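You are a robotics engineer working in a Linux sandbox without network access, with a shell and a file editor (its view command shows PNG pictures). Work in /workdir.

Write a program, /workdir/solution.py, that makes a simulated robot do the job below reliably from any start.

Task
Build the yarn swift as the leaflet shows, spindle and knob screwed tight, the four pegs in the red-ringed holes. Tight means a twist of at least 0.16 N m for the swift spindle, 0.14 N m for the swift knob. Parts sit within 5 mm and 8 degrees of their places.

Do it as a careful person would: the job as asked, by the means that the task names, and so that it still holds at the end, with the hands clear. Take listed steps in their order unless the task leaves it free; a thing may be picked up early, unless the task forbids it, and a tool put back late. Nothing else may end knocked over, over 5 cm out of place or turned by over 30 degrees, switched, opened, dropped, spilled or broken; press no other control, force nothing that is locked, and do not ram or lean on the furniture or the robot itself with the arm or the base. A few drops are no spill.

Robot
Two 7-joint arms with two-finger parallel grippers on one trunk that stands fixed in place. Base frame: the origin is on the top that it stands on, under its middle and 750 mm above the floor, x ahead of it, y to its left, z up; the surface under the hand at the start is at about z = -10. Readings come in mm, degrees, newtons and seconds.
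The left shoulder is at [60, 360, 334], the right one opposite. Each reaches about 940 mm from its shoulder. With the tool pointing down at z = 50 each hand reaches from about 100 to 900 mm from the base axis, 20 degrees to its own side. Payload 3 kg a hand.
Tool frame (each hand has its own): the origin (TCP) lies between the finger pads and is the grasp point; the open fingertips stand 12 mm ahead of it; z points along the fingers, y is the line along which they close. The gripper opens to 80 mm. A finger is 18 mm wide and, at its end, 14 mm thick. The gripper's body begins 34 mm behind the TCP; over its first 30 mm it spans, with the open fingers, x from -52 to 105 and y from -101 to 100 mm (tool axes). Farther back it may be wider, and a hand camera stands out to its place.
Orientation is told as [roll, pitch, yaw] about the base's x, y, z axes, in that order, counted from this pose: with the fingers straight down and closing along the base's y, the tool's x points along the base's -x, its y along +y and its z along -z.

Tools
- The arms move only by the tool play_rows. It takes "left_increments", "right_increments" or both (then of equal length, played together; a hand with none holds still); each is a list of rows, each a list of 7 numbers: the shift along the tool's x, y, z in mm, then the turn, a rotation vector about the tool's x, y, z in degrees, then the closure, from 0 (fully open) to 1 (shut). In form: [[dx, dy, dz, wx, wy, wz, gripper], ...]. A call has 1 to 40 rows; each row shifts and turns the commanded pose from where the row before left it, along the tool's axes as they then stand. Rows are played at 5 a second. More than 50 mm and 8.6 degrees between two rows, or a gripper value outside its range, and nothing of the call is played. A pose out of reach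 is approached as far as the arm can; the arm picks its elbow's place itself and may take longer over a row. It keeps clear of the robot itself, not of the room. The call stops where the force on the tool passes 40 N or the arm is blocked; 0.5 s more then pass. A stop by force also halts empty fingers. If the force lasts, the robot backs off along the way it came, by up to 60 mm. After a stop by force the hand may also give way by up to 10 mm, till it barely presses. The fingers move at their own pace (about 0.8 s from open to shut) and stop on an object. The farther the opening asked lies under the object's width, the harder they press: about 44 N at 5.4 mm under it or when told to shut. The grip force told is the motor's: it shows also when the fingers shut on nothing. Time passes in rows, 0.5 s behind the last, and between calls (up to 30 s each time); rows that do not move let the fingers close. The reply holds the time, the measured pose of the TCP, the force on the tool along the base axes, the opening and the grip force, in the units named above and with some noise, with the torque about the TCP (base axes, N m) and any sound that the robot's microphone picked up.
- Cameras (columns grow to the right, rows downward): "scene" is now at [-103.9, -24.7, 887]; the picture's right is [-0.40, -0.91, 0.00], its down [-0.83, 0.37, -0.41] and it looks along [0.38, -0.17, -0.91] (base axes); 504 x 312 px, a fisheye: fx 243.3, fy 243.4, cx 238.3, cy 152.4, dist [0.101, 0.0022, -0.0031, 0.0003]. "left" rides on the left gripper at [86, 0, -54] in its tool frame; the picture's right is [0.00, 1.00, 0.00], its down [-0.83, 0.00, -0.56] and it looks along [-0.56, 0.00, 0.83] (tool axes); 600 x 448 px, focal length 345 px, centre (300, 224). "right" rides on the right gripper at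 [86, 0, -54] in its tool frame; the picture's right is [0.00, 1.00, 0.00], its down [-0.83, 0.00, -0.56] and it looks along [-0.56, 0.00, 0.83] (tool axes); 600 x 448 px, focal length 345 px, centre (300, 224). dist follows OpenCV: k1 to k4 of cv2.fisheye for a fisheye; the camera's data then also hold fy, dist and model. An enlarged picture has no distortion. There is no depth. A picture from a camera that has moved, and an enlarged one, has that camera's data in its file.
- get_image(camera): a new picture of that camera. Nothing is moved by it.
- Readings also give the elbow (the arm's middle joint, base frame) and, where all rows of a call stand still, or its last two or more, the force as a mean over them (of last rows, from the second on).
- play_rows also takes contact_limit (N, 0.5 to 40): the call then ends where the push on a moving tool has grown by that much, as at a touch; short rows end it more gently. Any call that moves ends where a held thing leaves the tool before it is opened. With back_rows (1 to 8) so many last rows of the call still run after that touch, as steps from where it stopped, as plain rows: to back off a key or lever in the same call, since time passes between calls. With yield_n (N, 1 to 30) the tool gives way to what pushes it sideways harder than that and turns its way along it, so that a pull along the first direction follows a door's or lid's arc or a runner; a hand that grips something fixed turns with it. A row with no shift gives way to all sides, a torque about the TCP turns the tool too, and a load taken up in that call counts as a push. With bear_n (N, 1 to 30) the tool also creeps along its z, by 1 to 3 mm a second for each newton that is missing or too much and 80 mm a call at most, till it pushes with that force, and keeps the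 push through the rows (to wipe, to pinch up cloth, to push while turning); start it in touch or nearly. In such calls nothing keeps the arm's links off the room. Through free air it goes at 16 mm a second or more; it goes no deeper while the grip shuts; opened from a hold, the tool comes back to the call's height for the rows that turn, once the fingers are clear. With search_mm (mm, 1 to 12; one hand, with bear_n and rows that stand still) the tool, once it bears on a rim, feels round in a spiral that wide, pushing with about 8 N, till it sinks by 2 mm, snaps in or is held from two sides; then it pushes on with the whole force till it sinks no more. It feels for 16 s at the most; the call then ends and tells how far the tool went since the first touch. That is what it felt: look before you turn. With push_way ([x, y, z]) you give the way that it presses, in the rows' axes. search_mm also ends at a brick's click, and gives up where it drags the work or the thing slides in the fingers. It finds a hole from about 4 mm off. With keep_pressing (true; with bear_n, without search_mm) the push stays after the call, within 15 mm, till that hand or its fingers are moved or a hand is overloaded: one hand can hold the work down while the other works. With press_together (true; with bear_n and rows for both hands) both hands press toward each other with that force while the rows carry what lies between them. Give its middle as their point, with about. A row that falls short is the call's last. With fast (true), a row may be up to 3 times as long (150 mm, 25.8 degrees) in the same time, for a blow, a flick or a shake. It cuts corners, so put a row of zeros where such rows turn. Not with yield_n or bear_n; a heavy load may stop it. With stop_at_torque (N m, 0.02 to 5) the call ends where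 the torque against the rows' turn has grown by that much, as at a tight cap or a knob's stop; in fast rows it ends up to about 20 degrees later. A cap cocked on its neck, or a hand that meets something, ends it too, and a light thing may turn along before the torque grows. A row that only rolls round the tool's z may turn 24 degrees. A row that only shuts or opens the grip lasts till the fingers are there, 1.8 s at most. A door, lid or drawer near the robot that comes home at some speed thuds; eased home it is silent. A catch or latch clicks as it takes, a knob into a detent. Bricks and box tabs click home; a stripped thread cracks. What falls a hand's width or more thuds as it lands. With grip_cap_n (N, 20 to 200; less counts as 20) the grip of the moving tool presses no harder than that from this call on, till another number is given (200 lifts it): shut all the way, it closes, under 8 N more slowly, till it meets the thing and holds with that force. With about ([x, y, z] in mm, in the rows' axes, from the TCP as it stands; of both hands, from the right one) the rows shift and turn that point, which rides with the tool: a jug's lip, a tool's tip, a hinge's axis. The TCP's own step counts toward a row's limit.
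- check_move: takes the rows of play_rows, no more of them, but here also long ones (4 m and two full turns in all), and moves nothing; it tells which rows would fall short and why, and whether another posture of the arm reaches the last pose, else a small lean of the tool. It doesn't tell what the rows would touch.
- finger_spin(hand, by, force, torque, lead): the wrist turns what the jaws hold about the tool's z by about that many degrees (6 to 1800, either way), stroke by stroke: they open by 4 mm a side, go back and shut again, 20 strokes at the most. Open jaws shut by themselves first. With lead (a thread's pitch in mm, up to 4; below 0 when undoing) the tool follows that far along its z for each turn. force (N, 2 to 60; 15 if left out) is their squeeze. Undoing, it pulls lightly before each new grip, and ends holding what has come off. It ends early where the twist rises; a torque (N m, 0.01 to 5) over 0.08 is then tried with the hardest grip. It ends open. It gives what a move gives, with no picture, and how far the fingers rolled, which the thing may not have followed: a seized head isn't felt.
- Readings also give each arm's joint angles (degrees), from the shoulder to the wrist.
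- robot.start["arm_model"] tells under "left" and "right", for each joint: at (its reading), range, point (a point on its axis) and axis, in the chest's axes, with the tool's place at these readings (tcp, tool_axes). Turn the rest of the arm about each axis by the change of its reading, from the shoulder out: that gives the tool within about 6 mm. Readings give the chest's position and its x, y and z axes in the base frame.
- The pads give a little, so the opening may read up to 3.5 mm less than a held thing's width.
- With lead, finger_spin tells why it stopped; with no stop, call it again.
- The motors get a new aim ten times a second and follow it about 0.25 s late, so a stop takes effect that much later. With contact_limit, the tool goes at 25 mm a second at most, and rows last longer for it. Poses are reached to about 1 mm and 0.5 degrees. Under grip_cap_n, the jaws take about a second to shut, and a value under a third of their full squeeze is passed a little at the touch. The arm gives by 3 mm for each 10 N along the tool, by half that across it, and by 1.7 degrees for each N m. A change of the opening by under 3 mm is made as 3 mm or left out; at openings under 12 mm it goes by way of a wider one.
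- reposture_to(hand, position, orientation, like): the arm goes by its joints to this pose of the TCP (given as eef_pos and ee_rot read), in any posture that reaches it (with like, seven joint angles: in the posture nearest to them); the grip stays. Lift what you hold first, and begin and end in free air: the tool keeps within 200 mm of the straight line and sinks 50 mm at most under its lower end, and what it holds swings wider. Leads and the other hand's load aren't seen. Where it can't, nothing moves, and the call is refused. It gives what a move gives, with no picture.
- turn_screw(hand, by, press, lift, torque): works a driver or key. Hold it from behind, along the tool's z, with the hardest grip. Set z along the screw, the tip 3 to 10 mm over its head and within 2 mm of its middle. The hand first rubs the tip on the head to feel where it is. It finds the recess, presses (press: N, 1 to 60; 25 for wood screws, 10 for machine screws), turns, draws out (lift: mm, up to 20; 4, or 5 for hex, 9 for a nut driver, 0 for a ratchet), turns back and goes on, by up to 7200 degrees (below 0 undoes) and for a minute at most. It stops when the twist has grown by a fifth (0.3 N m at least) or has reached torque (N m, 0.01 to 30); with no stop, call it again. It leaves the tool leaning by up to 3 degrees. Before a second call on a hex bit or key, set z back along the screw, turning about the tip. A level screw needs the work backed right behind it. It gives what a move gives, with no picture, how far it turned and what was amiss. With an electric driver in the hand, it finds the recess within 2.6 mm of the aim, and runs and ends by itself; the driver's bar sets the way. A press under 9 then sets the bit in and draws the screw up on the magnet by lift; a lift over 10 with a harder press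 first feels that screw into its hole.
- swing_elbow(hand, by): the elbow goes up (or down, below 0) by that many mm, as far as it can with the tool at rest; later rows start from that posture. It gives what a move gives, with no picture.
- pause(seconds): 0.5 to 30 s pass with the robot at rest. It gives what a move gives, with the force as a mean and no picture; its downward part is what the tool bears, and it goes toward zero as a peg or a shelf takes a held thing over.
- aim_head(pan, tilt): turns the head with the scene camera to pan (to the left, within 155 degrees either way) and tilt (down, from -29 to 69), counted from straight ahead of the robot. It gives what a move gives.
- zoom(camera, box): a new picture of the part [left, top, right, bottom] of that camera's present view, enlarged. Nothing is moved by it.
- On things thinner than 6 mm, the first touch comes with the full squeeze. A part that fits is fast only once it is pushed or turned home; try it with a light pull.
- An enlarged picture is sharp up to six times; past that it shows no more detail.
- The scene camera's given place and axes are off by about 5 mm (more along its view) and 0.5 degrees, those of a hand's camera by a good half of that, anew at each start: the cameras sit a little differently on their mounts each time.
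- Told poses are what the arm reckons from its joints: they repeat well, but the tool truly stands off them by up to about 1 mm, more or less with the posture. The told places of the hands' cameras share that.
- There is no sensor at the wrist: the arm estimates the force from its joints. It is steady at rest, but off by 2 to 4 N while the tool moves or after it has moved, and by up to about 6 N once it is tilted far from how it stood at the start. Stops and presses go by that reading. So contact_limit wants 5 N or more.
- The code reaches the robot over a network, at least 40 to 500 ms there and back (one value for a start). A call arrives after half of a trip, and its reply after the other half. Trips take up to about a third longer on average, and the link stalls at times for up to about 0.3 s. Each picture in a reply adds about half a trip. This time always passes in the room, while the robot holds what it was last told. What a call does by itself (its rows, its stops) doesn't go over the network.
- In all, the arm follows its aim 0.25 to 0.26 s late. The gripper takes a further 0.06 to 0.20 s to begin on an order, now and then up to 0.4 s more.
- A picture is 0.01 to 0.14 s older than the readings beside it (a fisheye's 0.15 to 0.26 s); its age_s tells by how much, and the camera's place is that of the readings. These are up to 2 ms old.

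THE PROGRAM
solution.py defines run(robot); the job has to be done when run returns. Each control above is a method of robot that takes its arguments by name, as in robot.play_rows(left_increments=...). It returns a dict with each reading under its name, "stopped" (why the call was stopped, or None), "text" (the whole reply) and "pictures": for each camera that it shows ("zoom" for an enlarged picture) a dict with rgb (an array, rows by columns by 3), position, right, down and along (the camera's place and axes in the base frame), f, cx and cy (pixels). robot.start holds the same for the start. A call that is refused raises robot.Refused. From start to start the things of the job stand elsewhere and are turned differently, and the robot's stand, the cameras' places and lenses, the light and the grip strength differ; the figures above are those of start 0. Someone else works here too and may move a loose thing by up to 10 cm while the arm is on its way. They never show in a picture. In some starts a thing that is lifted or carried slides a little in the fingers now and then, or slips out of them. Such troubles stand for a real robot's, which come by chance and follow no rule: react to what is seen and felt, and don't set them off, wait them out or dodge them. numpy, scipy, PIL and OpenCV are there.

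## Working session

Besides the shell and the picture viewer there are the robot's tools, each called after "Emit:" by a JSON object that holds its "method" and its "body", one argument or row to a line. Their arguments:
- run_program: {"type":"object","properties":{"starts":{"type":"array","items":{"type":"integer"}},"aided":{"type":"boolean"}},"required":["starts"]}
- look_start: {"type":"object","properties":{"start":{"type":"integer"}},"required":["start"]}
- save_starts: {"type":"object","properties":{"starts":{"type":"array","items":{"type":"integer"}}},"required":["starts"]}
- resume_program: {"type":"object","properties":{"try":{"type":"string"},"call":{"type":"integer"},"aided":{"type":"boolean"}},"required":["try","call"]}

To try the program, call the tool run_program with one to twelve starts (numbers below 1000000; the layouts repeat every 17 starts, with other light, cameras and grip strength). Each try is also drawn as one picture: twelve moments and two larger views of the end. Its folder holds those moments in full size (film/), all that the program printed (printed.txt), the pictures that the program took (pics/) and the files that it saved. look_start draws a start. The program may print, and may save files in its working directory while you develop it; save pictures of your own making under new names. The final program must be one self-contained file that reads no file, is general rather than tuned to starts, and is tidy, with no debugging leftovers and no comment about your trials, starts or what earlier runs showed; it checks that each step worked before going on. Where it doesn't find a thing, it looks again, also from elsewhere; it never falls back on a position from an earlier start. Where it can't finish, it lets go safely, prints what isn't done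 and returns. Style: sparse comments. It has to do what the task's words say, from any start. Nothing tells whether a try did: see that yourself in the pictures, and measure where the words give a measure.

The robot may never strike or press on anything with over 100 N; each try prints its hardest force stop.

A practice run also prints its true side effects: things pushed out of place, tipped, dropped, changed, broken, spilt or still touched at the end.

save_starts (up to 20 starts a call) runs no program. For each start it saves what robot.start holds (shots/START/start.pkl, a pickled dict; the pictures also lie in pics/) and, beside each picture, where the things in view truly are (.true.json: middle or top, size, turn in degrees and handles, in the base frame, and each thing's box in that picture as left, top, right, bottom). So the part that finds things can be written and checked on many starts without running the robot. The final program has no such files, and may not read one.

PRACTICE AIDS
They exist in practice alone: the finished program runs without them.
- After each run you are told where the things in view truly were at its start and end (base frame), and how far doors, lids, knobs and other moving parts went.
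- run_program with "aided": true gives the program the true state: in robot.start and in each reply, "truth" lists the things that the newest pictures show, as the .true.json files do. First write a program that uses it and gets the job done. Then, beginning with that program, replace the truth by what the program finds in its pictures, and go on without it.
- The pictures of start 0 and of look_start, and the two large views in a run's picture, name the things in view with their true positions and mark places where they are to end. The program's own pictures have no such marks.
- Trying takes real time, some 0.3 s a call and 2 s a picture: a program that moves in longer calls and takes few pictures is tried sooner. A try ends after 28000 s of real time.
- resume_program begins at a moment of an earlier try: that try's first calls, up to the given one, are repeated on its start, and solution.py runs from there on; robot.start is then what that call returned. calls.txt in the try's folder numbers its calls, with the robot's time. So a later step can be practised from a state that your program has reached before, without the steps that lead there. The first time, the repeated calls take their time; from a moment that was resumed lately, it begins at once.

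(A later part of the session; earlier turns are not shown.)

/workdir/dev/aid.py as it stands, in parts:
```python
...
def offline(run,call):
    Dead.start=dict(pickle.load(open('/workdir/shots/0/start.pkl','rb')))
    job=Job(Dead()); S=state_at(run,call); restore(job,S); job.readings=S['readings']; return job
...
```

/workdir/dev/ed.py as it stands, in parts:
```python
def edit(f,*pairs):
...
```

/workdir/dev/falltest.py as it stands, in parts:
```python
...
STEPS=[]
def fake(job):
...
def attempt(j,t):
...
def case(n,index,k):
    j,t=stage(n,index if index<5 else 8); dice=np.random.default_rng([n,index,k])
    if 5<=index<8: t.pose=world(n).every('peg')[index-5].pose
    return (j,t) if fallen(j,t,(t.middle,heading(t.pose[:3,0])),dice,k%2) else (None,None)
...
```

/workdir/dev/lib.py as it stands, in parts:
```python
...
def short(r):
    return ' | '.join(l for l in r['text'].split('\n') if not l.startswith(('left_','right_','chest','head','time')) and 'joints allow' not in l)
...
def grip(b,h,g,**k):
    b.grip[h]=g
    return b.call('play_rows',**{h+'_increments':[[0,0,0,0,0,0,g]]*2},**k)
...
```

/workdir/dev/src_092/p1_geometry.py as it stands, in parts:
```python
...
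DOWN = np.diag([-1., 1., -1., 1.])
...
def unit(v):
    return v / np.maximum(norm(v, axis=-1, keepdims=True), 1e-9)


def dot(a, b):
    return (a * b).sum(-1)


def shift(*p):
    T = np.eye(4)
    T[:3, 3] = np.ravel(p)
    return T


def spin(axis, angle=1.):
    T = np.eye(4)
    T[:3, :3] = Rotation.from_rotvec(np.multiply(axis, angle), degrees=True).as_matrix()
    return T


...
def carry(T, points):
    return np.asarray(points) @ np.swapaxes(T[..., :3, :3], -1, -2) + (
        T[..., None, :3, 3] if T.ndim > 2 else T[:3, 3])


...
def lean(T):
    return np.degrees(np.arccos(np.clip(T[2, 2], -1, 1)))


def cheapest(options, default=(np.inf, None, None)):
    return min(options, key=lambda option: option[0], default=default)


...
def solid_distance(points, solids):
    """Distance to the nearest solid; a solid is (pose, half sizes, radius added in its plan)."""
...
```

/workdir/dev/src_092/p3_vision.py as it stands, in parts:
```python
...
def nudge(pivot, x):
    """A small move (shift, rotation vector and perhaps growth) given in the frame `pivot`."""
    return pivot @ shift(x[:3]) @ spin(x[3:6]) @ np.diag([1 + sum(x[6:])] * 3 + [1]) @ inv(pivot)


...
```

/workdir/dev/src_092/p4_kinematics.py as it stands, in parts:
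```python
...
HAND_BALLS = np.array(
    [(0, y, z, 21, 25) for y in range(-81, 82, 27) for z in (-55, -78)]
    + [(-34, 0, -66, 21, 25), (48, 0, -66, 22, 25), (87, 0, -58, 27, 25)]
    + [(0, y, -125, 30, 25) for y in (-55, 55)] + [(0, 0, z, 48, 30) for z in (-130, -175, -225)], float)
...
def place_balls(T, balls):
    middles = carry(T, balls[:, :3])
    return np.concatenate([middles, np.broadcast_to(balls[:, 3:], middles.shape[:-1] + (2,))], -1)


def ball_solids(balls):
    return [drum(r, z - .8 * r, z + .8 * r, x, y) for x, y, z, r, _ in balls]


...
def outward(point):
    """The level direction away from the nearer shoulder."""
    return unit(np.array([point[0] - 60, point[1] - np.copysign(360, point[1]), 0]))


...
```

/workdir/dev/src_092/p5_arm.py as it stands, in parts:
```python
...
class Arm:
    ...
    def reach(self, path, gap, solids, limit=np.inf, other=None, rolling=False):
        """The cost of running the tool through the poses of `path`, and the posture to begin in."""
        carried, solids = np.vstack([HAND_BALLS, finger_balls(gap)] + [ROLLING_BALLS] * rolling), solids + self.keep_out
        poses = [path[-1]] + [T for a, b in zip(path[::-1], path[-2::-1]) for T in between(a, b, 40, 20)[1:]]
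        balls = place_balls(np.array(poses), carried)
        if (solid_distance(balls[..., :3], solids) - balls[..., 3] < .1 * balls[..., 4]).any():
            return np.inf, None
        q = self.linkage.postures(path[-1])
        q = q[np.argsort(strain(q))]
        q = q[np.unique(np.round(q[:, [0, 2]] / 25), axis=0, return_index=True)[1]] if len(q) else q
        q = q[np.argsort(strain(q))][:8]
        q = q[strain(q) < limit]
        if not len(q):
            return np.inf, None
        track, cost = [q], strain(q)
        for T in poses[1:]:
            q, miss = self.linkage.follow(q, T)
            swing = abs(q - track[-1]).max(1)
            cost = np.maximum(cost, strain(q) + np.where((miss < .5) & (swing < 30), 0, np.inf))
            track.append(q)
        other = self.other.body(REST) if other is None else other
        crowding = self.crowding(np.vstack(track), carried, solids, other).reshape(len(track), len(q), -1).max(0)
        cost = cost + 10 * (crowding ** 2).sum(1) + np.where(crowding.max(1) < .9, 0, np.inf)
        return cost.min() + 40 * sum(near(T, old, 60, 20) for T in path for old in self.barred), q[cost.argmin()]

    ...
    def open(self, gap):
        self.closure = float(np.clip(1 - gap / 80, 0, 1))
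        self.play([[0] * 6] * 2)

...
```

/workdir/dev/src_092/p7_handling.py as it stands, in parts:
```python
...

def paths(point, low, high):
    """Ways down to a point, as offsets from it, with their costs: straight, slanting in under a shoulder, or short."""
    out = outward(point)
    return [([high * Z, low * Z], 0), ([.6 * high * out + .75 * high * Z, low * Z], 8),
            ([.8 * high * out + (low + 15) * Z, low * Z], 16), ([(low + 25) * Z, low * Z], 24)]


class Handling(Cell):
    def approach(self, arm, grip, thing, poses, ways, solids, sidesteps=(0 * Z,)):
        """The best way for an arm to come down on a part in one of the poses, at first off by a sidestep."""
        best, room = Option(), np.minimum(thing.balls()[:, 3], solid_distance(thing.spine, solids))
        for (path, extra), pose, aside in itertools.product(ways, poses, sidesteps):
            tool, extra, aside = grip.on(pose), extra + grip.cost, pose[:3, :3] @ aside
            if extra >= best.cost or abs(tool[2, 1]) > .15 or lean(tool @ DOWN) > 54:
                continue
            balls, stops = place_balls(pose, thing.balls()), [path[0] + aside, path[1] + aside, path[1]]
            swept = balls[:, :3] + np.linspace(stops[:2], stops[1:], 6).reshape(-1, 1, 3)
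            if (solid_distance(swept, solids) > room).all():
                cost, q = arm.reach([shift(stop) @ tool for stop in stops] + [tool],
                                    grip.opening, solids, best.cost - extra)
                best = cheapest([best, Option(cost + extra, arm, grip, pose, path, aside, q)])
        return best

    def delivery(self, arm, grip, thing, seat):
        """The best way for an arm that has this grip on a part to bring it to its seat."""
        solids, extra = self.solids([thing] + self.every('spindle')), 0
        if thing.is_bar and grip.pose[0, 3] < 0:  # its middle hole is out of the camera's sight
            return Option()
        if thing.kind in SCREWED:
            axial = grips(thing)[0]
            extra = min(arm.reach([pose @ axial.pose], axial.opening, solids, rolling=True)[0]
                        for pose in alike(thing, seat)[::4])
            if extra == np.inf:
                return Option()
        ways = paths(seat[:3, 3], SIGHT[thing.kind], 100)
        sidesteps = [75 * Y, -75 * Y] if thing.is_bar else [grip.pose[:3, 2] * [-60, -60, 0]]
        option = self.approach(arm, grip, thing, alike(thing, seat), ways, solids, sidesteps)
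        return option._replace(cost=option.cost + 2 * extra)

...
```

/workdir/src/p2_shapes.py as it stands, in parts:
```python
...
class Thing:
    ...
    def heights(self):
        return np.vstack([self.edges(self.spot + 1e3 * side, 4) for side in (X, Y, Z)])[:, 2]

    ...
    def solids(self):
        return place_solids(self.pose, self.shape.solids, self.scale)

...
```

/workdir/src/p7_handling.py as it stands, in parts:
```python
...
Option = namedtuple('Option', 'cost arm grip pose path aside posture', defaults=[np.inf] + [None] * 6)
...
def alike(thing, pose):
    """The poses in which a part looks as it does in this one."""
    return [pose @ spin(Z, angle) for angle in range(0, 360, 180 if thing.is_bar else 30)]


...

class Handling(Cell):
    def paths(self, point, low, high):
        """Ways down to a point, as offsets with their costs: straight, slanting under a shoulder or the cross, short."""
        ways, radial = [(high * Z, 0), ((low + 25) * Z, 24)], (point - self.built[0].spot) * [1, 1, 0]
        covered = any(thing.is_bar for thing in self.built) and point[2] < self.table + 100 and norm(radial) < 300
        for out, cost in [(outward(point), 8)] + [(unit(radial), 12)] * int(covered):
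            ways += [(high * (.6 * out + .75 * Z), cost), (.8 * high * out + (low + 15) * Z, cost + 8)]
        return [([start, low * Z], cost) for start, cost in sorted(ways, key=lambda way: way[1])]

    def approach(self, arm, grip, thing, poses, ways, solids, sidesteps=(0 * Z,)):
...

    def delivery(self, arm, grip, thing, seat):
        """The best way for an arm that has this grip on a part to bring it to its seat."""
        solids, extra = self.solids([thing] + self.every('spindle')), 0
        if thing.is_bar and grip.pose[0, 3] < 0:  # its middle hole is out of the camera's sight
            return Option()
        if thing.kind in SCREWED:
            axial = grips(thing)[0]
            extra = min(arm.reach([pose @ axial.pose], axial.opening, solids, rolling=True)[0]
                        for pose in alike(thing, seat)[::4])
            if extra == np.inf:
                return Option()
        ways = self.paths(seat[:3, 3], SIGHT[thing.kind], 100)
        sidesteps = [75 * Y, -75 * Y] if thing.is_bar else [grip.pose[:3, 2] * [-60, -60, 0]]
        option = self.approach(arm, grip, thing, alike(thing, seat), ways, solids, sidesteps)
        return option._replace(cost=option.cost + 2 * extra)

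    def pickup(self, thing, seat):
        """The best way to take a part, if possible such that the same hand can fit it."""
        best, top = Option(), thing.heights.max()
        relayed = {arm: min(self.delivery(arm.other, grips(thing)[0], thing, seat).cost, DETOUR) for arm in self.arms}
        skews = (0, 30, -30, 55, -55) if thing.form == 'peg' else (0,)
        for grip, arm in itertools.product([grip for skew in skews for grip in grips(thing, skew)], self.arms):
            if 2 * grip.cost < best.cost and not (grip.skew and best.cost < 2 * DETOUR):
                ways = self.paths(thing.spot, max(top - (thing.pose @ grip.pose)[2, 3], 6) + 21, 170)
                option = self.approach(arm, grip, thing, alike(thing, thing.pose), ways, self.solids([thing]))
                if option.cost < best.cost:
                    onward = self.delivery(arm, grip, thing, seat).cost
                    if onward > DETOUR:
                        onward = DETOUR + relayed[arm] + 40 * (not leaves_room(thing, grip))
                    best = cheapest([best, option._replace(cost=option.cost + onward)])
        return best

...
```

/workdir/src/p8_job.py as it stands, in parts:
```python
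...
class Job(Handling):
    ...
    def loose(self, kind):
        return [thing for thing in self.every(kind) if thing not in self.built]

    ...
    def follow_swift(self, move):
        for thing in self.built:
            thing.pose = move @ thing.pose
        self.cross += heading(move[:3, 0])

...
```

View /tmp/s.png

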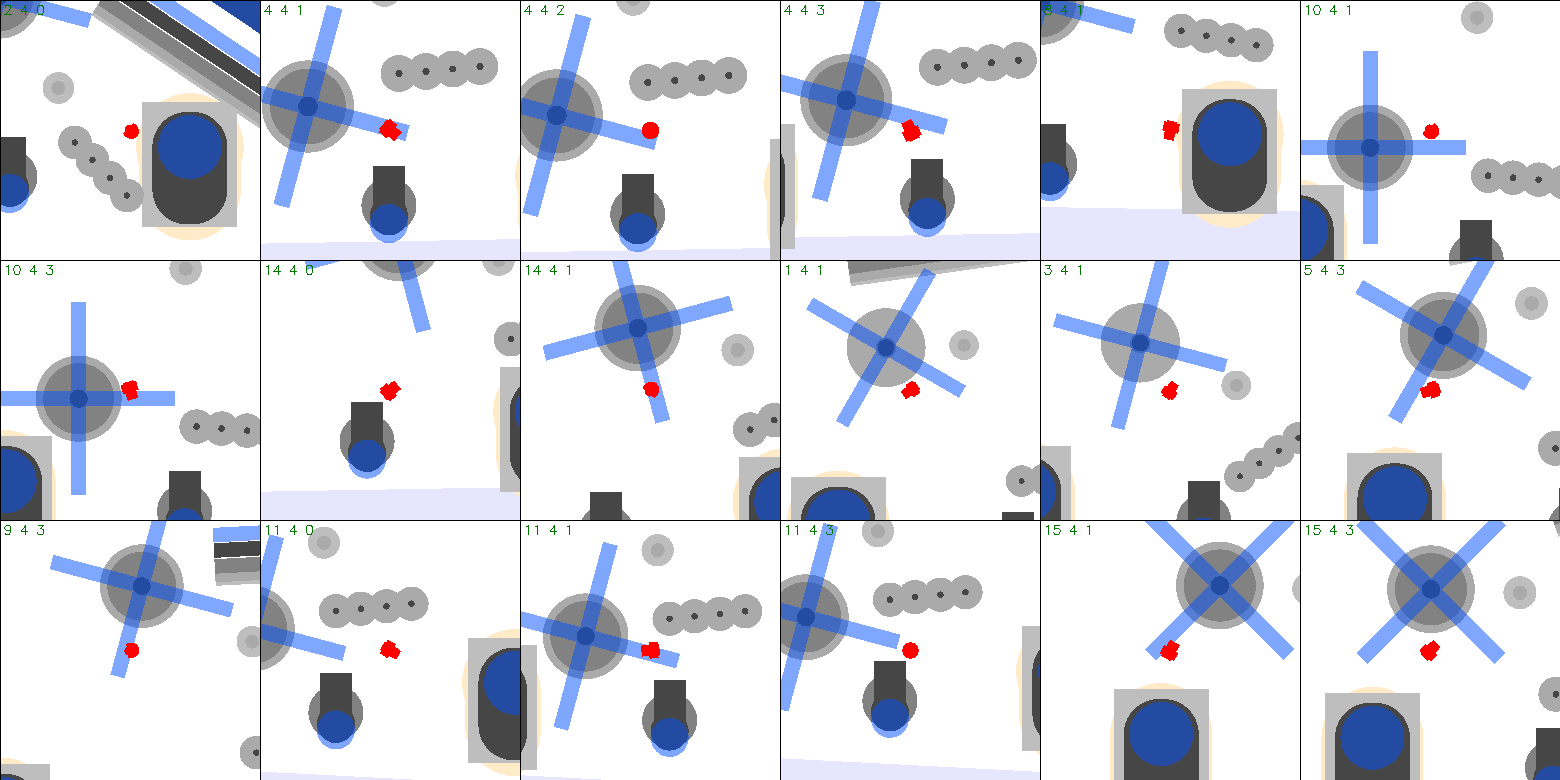

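```bash
cd /workdir && cat > /tmp/bf.py <<'EOF'
import sys; ARG=sys.argv[1:]; del sys.argv[1:]
__name__='x'; exec(open('/workdir/dev/falltest.py').read())
L=[tuple(map(int,l.split()[1:4])) for l in open('/tmp/knob_a.txt') if l.startswith('FAIL')]+[None]
for c in L[int(ARG[0])::2]:
    if c: j,t=case(*c)
    else: j=offline('099_start1024',477); fake(j); t=j.loose('knob')[0]
    j.setbacks=4; out=[]; t0=time.time()
    cross=[p for p in j.built if p.is_bar]; others=j.solids(j.built)
    for angle in (0,20,-20,45,-45):
        turns=np.array([nudge(j.hub,[0,0,0,0,0,part]) for part in np.linspace(0,angle,31)])
        if angle and min(solid_distance(carry(turns,p.spine),others).min() for p in cross)<30: continue
        j.follow_swift(turns[-1]); solids=j.solids([t]); found=[]
        for h,tilt in itertools.product(range(0,360,15),(0,15,30,42,54,-15,-30,-42,-54)):
            tool=shift(t.middle+4*Z)@spin(Z,h)@DOWN@spin(Y,tilt)
            back=tool[:3,0]*[1,1,0]; back=unit(back)*(-np.sign(dot(back,tool[:3,2])) or 1)
            rad=unit((t.middle-j.built[0].spot)*[1,1,0])
            for name,path in (('up',[170*Z,35*Z]),('back',[140*back+30*Z,35*back+8*Z]),('rad',[120*rad+35*back+20*Z,35*back+8*Z]),('ax',[-170*tool[:3,2],-40*tool[:3,2]])):
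                cost=min(a.reach([shift(p)@tool for p in path]+[tool],56,solids)[0] for a in j.arms)
                if cost<np.inf: found.append((round(cost),h,tilt,name))
        j.follow_swift(inv(turns[-1]))
        out.append('%d: %d %s'%(angle,len(found),sorted(found)[:2] or ''))
        if found: out.append(str({n:sum(f[3]==n for f in found) for n in ('up','back','rad','ax')})); break
    print(c,*out,sep=' | ',flush=True)
EOF
export OMP_NUM_THREADS=1 OPENBLAS_NUM_THREADS=1
python -B /tmp/bf.py 0 > /tmp/a.txt 2>&1 & python -B /tmp/bf.py 1 > /tmp/b.txt 2>&1; wait; cat /tmp/a.txt /tmp/b.txt
```

```text
(2, 4, 0) | 0: 0  | 20: 0  | -20: 0  | 45: 0  | -45: 0 
(4, 4, 2) | 0: 0  | 20: 0 
(8, 4, 1) | 0: 0  | 20: 0  | -20: 0  | 45: 0  | -45: 0 
(10, 4, 3) | 0: 0  | 20: 0 
(14, 4, 1) | 0: 0  | 20: 19 [(23, 195, 42, 'ax'), (24, 150, 15, 'back')] | {'up': 3, 'back': 5, 'rad': 3, 'ax': 8}
(3, 4, 1) | 0: 11 [(10, 225, 42, 'ax'), (13, 210, 30, 'ax')] | {'up': 2, 'back': 0, 'rad': 0, 'ax': 9}
(9, 4, 3) | 0: 0  | 20: 3 [(33, 105, 15, 'back'), (36, 285, -15, 'back')] | {'up': 0, 'back': 2, 'rad': 1, 'ax': 0}
(11, 4, 1) | 0: 0 
(15, 4, 1) | 0: 0  | 20: 0  | -20: 0  | 45: 2 [(38, 225, -15, 'up'), (42, 45, 15, 'up')] | {'up': 2, 'back': 0, 'rad': 0, 'ax': 0}
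None | 0: 6 [(29, 315, 42, 'back'), (29, 315, 54, 'ax')] | {'up': 0, 'back': 3, 'rad': 2, 'ax': 1}
(4, 4, 1) | 0: 0  | 20: 0 
(4, 4, 3) | 0: 0  | 20: 0 
(10, 4, 1) | 0: 6 [(12, 150, -30, 'back'), (12, 150, -30, 'rad')] | {'up': 0, 'back': 2, 'rad': 2, 'ax': 2}
(14, 4, 0) | 0: 0  | 20: 0  | -20: 0  | 45: 0  | -45: 0 
(1, 4, 1) | 0: 5 [(23, 210, 54, 'ax'), (27, 225, 54, 'ax')] | {'up': 0, 'back': 1, 'rad': 1, 'ax': 3}
(5, 4, 3) | 0: 0  | 20: 0  | -20: 0  | 45: 0  | -45: 0 
(11, 4, 0) | 0: 8 [(11, 240, 30, 'up'), (14, 225, 30, 'up')] | {'up': 4, 'back': 0, 'rad': 0, 'ax': 4}
(11, 4, 3) | 0: 0 
(15, 4, 3) | 0: 3 [(24, 180, 15, 'ax'), (25, 0, -15, 'ax')] | {'up': 1, 'back': 0, 'rad': 0, 'ax': 2}
```

```bash
cd /workdir && python - <<'EOF'
exec(open('/workdir/dev/ed.py').read())
s=open('/workdir/src/p7_handling.py').read().replace('ways = self.paths(','ways = paths('); open('/workdir/src/p7_handling.py','w').write(s)
edit('p7',('''class Handling(Cell):
''','''    def delivery(self''','''def paths(point, low, high):
    """Ways down to a point, as offsets from it, with their costs: straight, slanting in under a shoulder, or short."""
    out = outward(point)
    return [([high * Z, low * Z], 0), ([.6 * high * out + .75 * high * Z, low * Z], 8),
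            ([.8 * high * out + (low + 15) * Z, low * Z], 16), ([(low + 25) * Z, low * Z], 24)]


def low_paths(tool):
    """Ways in under something: along the fingers, or level and square to the line in which they close."""
    level = unit(np.cross(tool[:3, 1], Z))
    return [([-170 * tool[:3, 2], -40 * tool[:3, 2]], 28),
            *(([140 * way + 30 * Z, 35 * way + 10 * Z], 32) for way in (level, -level))]


class Handling(Cell):
    def approach(self, arm, grip, thing, poses, ways, solids, sidesteps=(0 * Z,), ducking=False):
        """The best way for an arm to come down on a part in one of the poses, at first off by a sidestep."""
        best, room = Option(), np.minimum(thing.balls()[:, 3], solid_distance(thing.spine, solids) - 6)
        plans = [(extra + grip.cost, path, pose, tool) for pose, tool in zip(poses, map(grip.on, poses))
                 if abs(tool[2, 1]) < .15 and lean(tool @ DOWN) < 54 and clears([tool], HAND_BALLS, solids)
                 for path, extra in ways + low_paths(tool) * ducking]
        for (extra, path, pose, tool), aside in itertools.product(sorted(plans, key=lambda plan: plan[0]), sidesteps):
            if extra >= best.cost:
                break
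            aside = pose[:3, :3] @ aside
            balls, stops = place_balls(pose, thing.balls()), [path[0] + aside, path[1] + aside, path[1]]
            swept = balls[:, :3] + np.linspace(stops[:2], stops[1:], 6).reshape(-1, 1, 3)
            if (solid_distance(swept, solids) > room).all():
                cost, q = arm.reach([shift(stop) @ tool for stop in stops] + [tool],
                                    grip.opening, solids, best.cost - extra)
                best = cheapest([best, Option(cost + extra, arm, grip, pose, path, aside, q)])
        return best

'''),
("""        skews = (0, 30, -30, 55, -55) if thing.form == 'peg' else (0,)
""","""        hard = thing.misses > 2
        skews = {'peg': (0, 30, -30, 55, -55), 'knob': (0,) + (15, -15, 30, -30) * hard}.get(thing.form, (0,))
"""),
("""                option = self.approach(arm, grip, thing, alike(thing, thing.pose), ways, self.solids([thing]))
""","""                option = self.approach(arm, grip, thing, alike(thing, thing.pose), ways, solids, ducking=hard)
"""),
("best, top = Option(), thing.heights.max()","best, top, solids = Option(), thing.heights.max(), self.solids([thing])"))
edit('p5',("""        balls = place_balls(np.array(poses), carried)
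        if (solid_distance(balls[..., :3], solids) - balls[..., 3] < .1 * balls[..., 4]).any():
""","""        if not clears(poses, carried, solids):
"""))
edit('p4',('''def ball_solids(balls):''','''def clears(poses, balls, solids):
    balls = place_balls(np.array(poses), balls)
    return (solid_distance(balls[..., :3], solids) - balls[..., 3] >= .1 * balls[..., 4]).all()


def ball_solids(balls):'''))
EOF
cat > /tmp/again.py <<'EOF'
import sys; ARG=sys.argv[1:]; del sys.argv[1:]
__name__='x'; exec(open('/workdir/dev/falltest.py').read())
L=[tuple(map(int,l.split()[1:4])) for l in open(ARG[1]) if l.startswith('FAIL')]+[None]
for c in L[int(ARG[0])::2]:
    if c: j,t=case(*c)
    else: j=offline('099_start1024',477); fake(j); t=j.loose('knob')[0]
    t0=time.time(); l=lean(t.pose); print('ok  ' if attempt(j,t) else 'FAIL',*(c or (0,0,0)),'lean %.0f'%l,*STEPS,'%.0fs'%(time.time()-t0),flush=True)
EOF
export OMP_NUM_THREADS=1 OPENBLAS_NUM_THREADS=1
python -B /tmp/again.py 0 /tmp/knob_a.txt > /tmp/a.txt 2>&1 & python -B /tmp/again.py 1 /tmp/knob_a.txt > /tmp/b.txt 2>&1; wait; cat /tmp/a.txt /tmp/b.txt
```

```text
FAIL 2 4 0 lean 152 not_be_reached 23s
FAIL 4 4 2 lean 0 not_be_reached 8s
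FAIL 8 4 1 lean 74 not_be_reached 27s
FAIL 10 4 3 lean 94 not_be_reached 8s
ok   14 4 1 lean 152 not_be_reached turn15 turn45 not_be_reached R10 L0 11s
FAIL 3 4 1 lean 74 not_be_reached 22s
ok   9 4 3 lean 152 not_be_reached turn165 turn195 not_be_reached L10 R0 5s
FAIL 11 4 1 lean 94 not_be_reached 5s
FAIL 15 4 1 lean 94 not_be_reached 25s
ok   0 0 0 lean 74 not_be_reached turn75 turn90 not_be_reached R4 2s
FAIL 4 4 1 lean 94 not_be_reached 9s
FAIL 4 4 3 lean 74 not_be_reached 7s
FAIL 10 4 1 lean 152 not_be_reached 9s
FAIL 14 4 0 lean 94 not_be_reached 34s
FAIL 1 4 1 lean 74 not_be_reached 21s
FAIL 5 4 3 lean 74 not_be_reached 20s
ok   11 4 0 lean 74 not_be_reached L6 down R4 13s
FAIL 11 4 3 lean 0 not_be_reached 7s
FAIL 15 4 3 lean 74 not_be_reached 19s
```

```bash
cd /workdir; ls; ls dev src; wc -l src/* solution.py; diff <(cat solution.py) dev/solution_092.py && echo same; cat dev/build.py; cat dev/resume.py
```

```text
dev
pics
runs
shots
solution.py
src
start0
dev:
__pycache__
after.py
aid.py
bench.py
build.py
bundle.py
caltest.py
cling.py
close.py
drops.py
drops2.py
ed.py
env.py
fall.sh
falltest.py
findtest.py
foot.py
holds.py
io_.py
judge.py
kin.py
knobtest.py
lib.py
lost.py
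mont.py
overviews.pkl
plantest.py
probe.py
pz.py
rd.py
rep.sh
resume.py
sh.py
shovetest.py
shovetest2.py
solution_046.py
solution_051.py
solution_052.py
solution_069.py
solution_077.py
solution_081.py
solution_082.py
solution_083.py
solution_092.py
src_069
src_083
src_092
src_before_wrap
state228.py
state309.py
state309b.py
stats.sh
topview.py
trial.py
where.py
wide.py
zl.py

src:
p1_geometry.py
p2_shapes.py
p3_vision.py
p4_kinematics.py
p5_arm.py
p6_cell.py
p7_handling.py
p8_job.py
   112 src/p1_geometry.py
   200 src/p2_shapes.py
   237 src/p3_vision.py
   158 src/p4_kinematics.py
   319 src/p5_arm.py
   291 src/p6_cell.py
   336 src/p7_handling.py
   451 src/p8_job.py
  2055 solution.py
  4159 total
same
import glob,re,sys
s=''.join(open(f).read().strip('\n')+'\n\n\n' for f in sorted(glob.glob('/workdir/src/p*.py'))).rstrip('\n')+'\n'
open(sys.argv[1] if sys.argv[1:] else '/workdir/solution.py','w').write(re.sub(r'\n{4,}','\n\n\n',s))
exec(open('/workdir/dev/trial.py').read())
_run2=run
def run(robot):
    name,call,more=min(CASES,key=lambda c:abs(state_at(*c[:2])['readings']['time']-robot.start['time']))
    RESUME[:]=[name,call]; STOP['built']=len(state_at(name,call)['built'])+more-1
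    _run2(robot)
```

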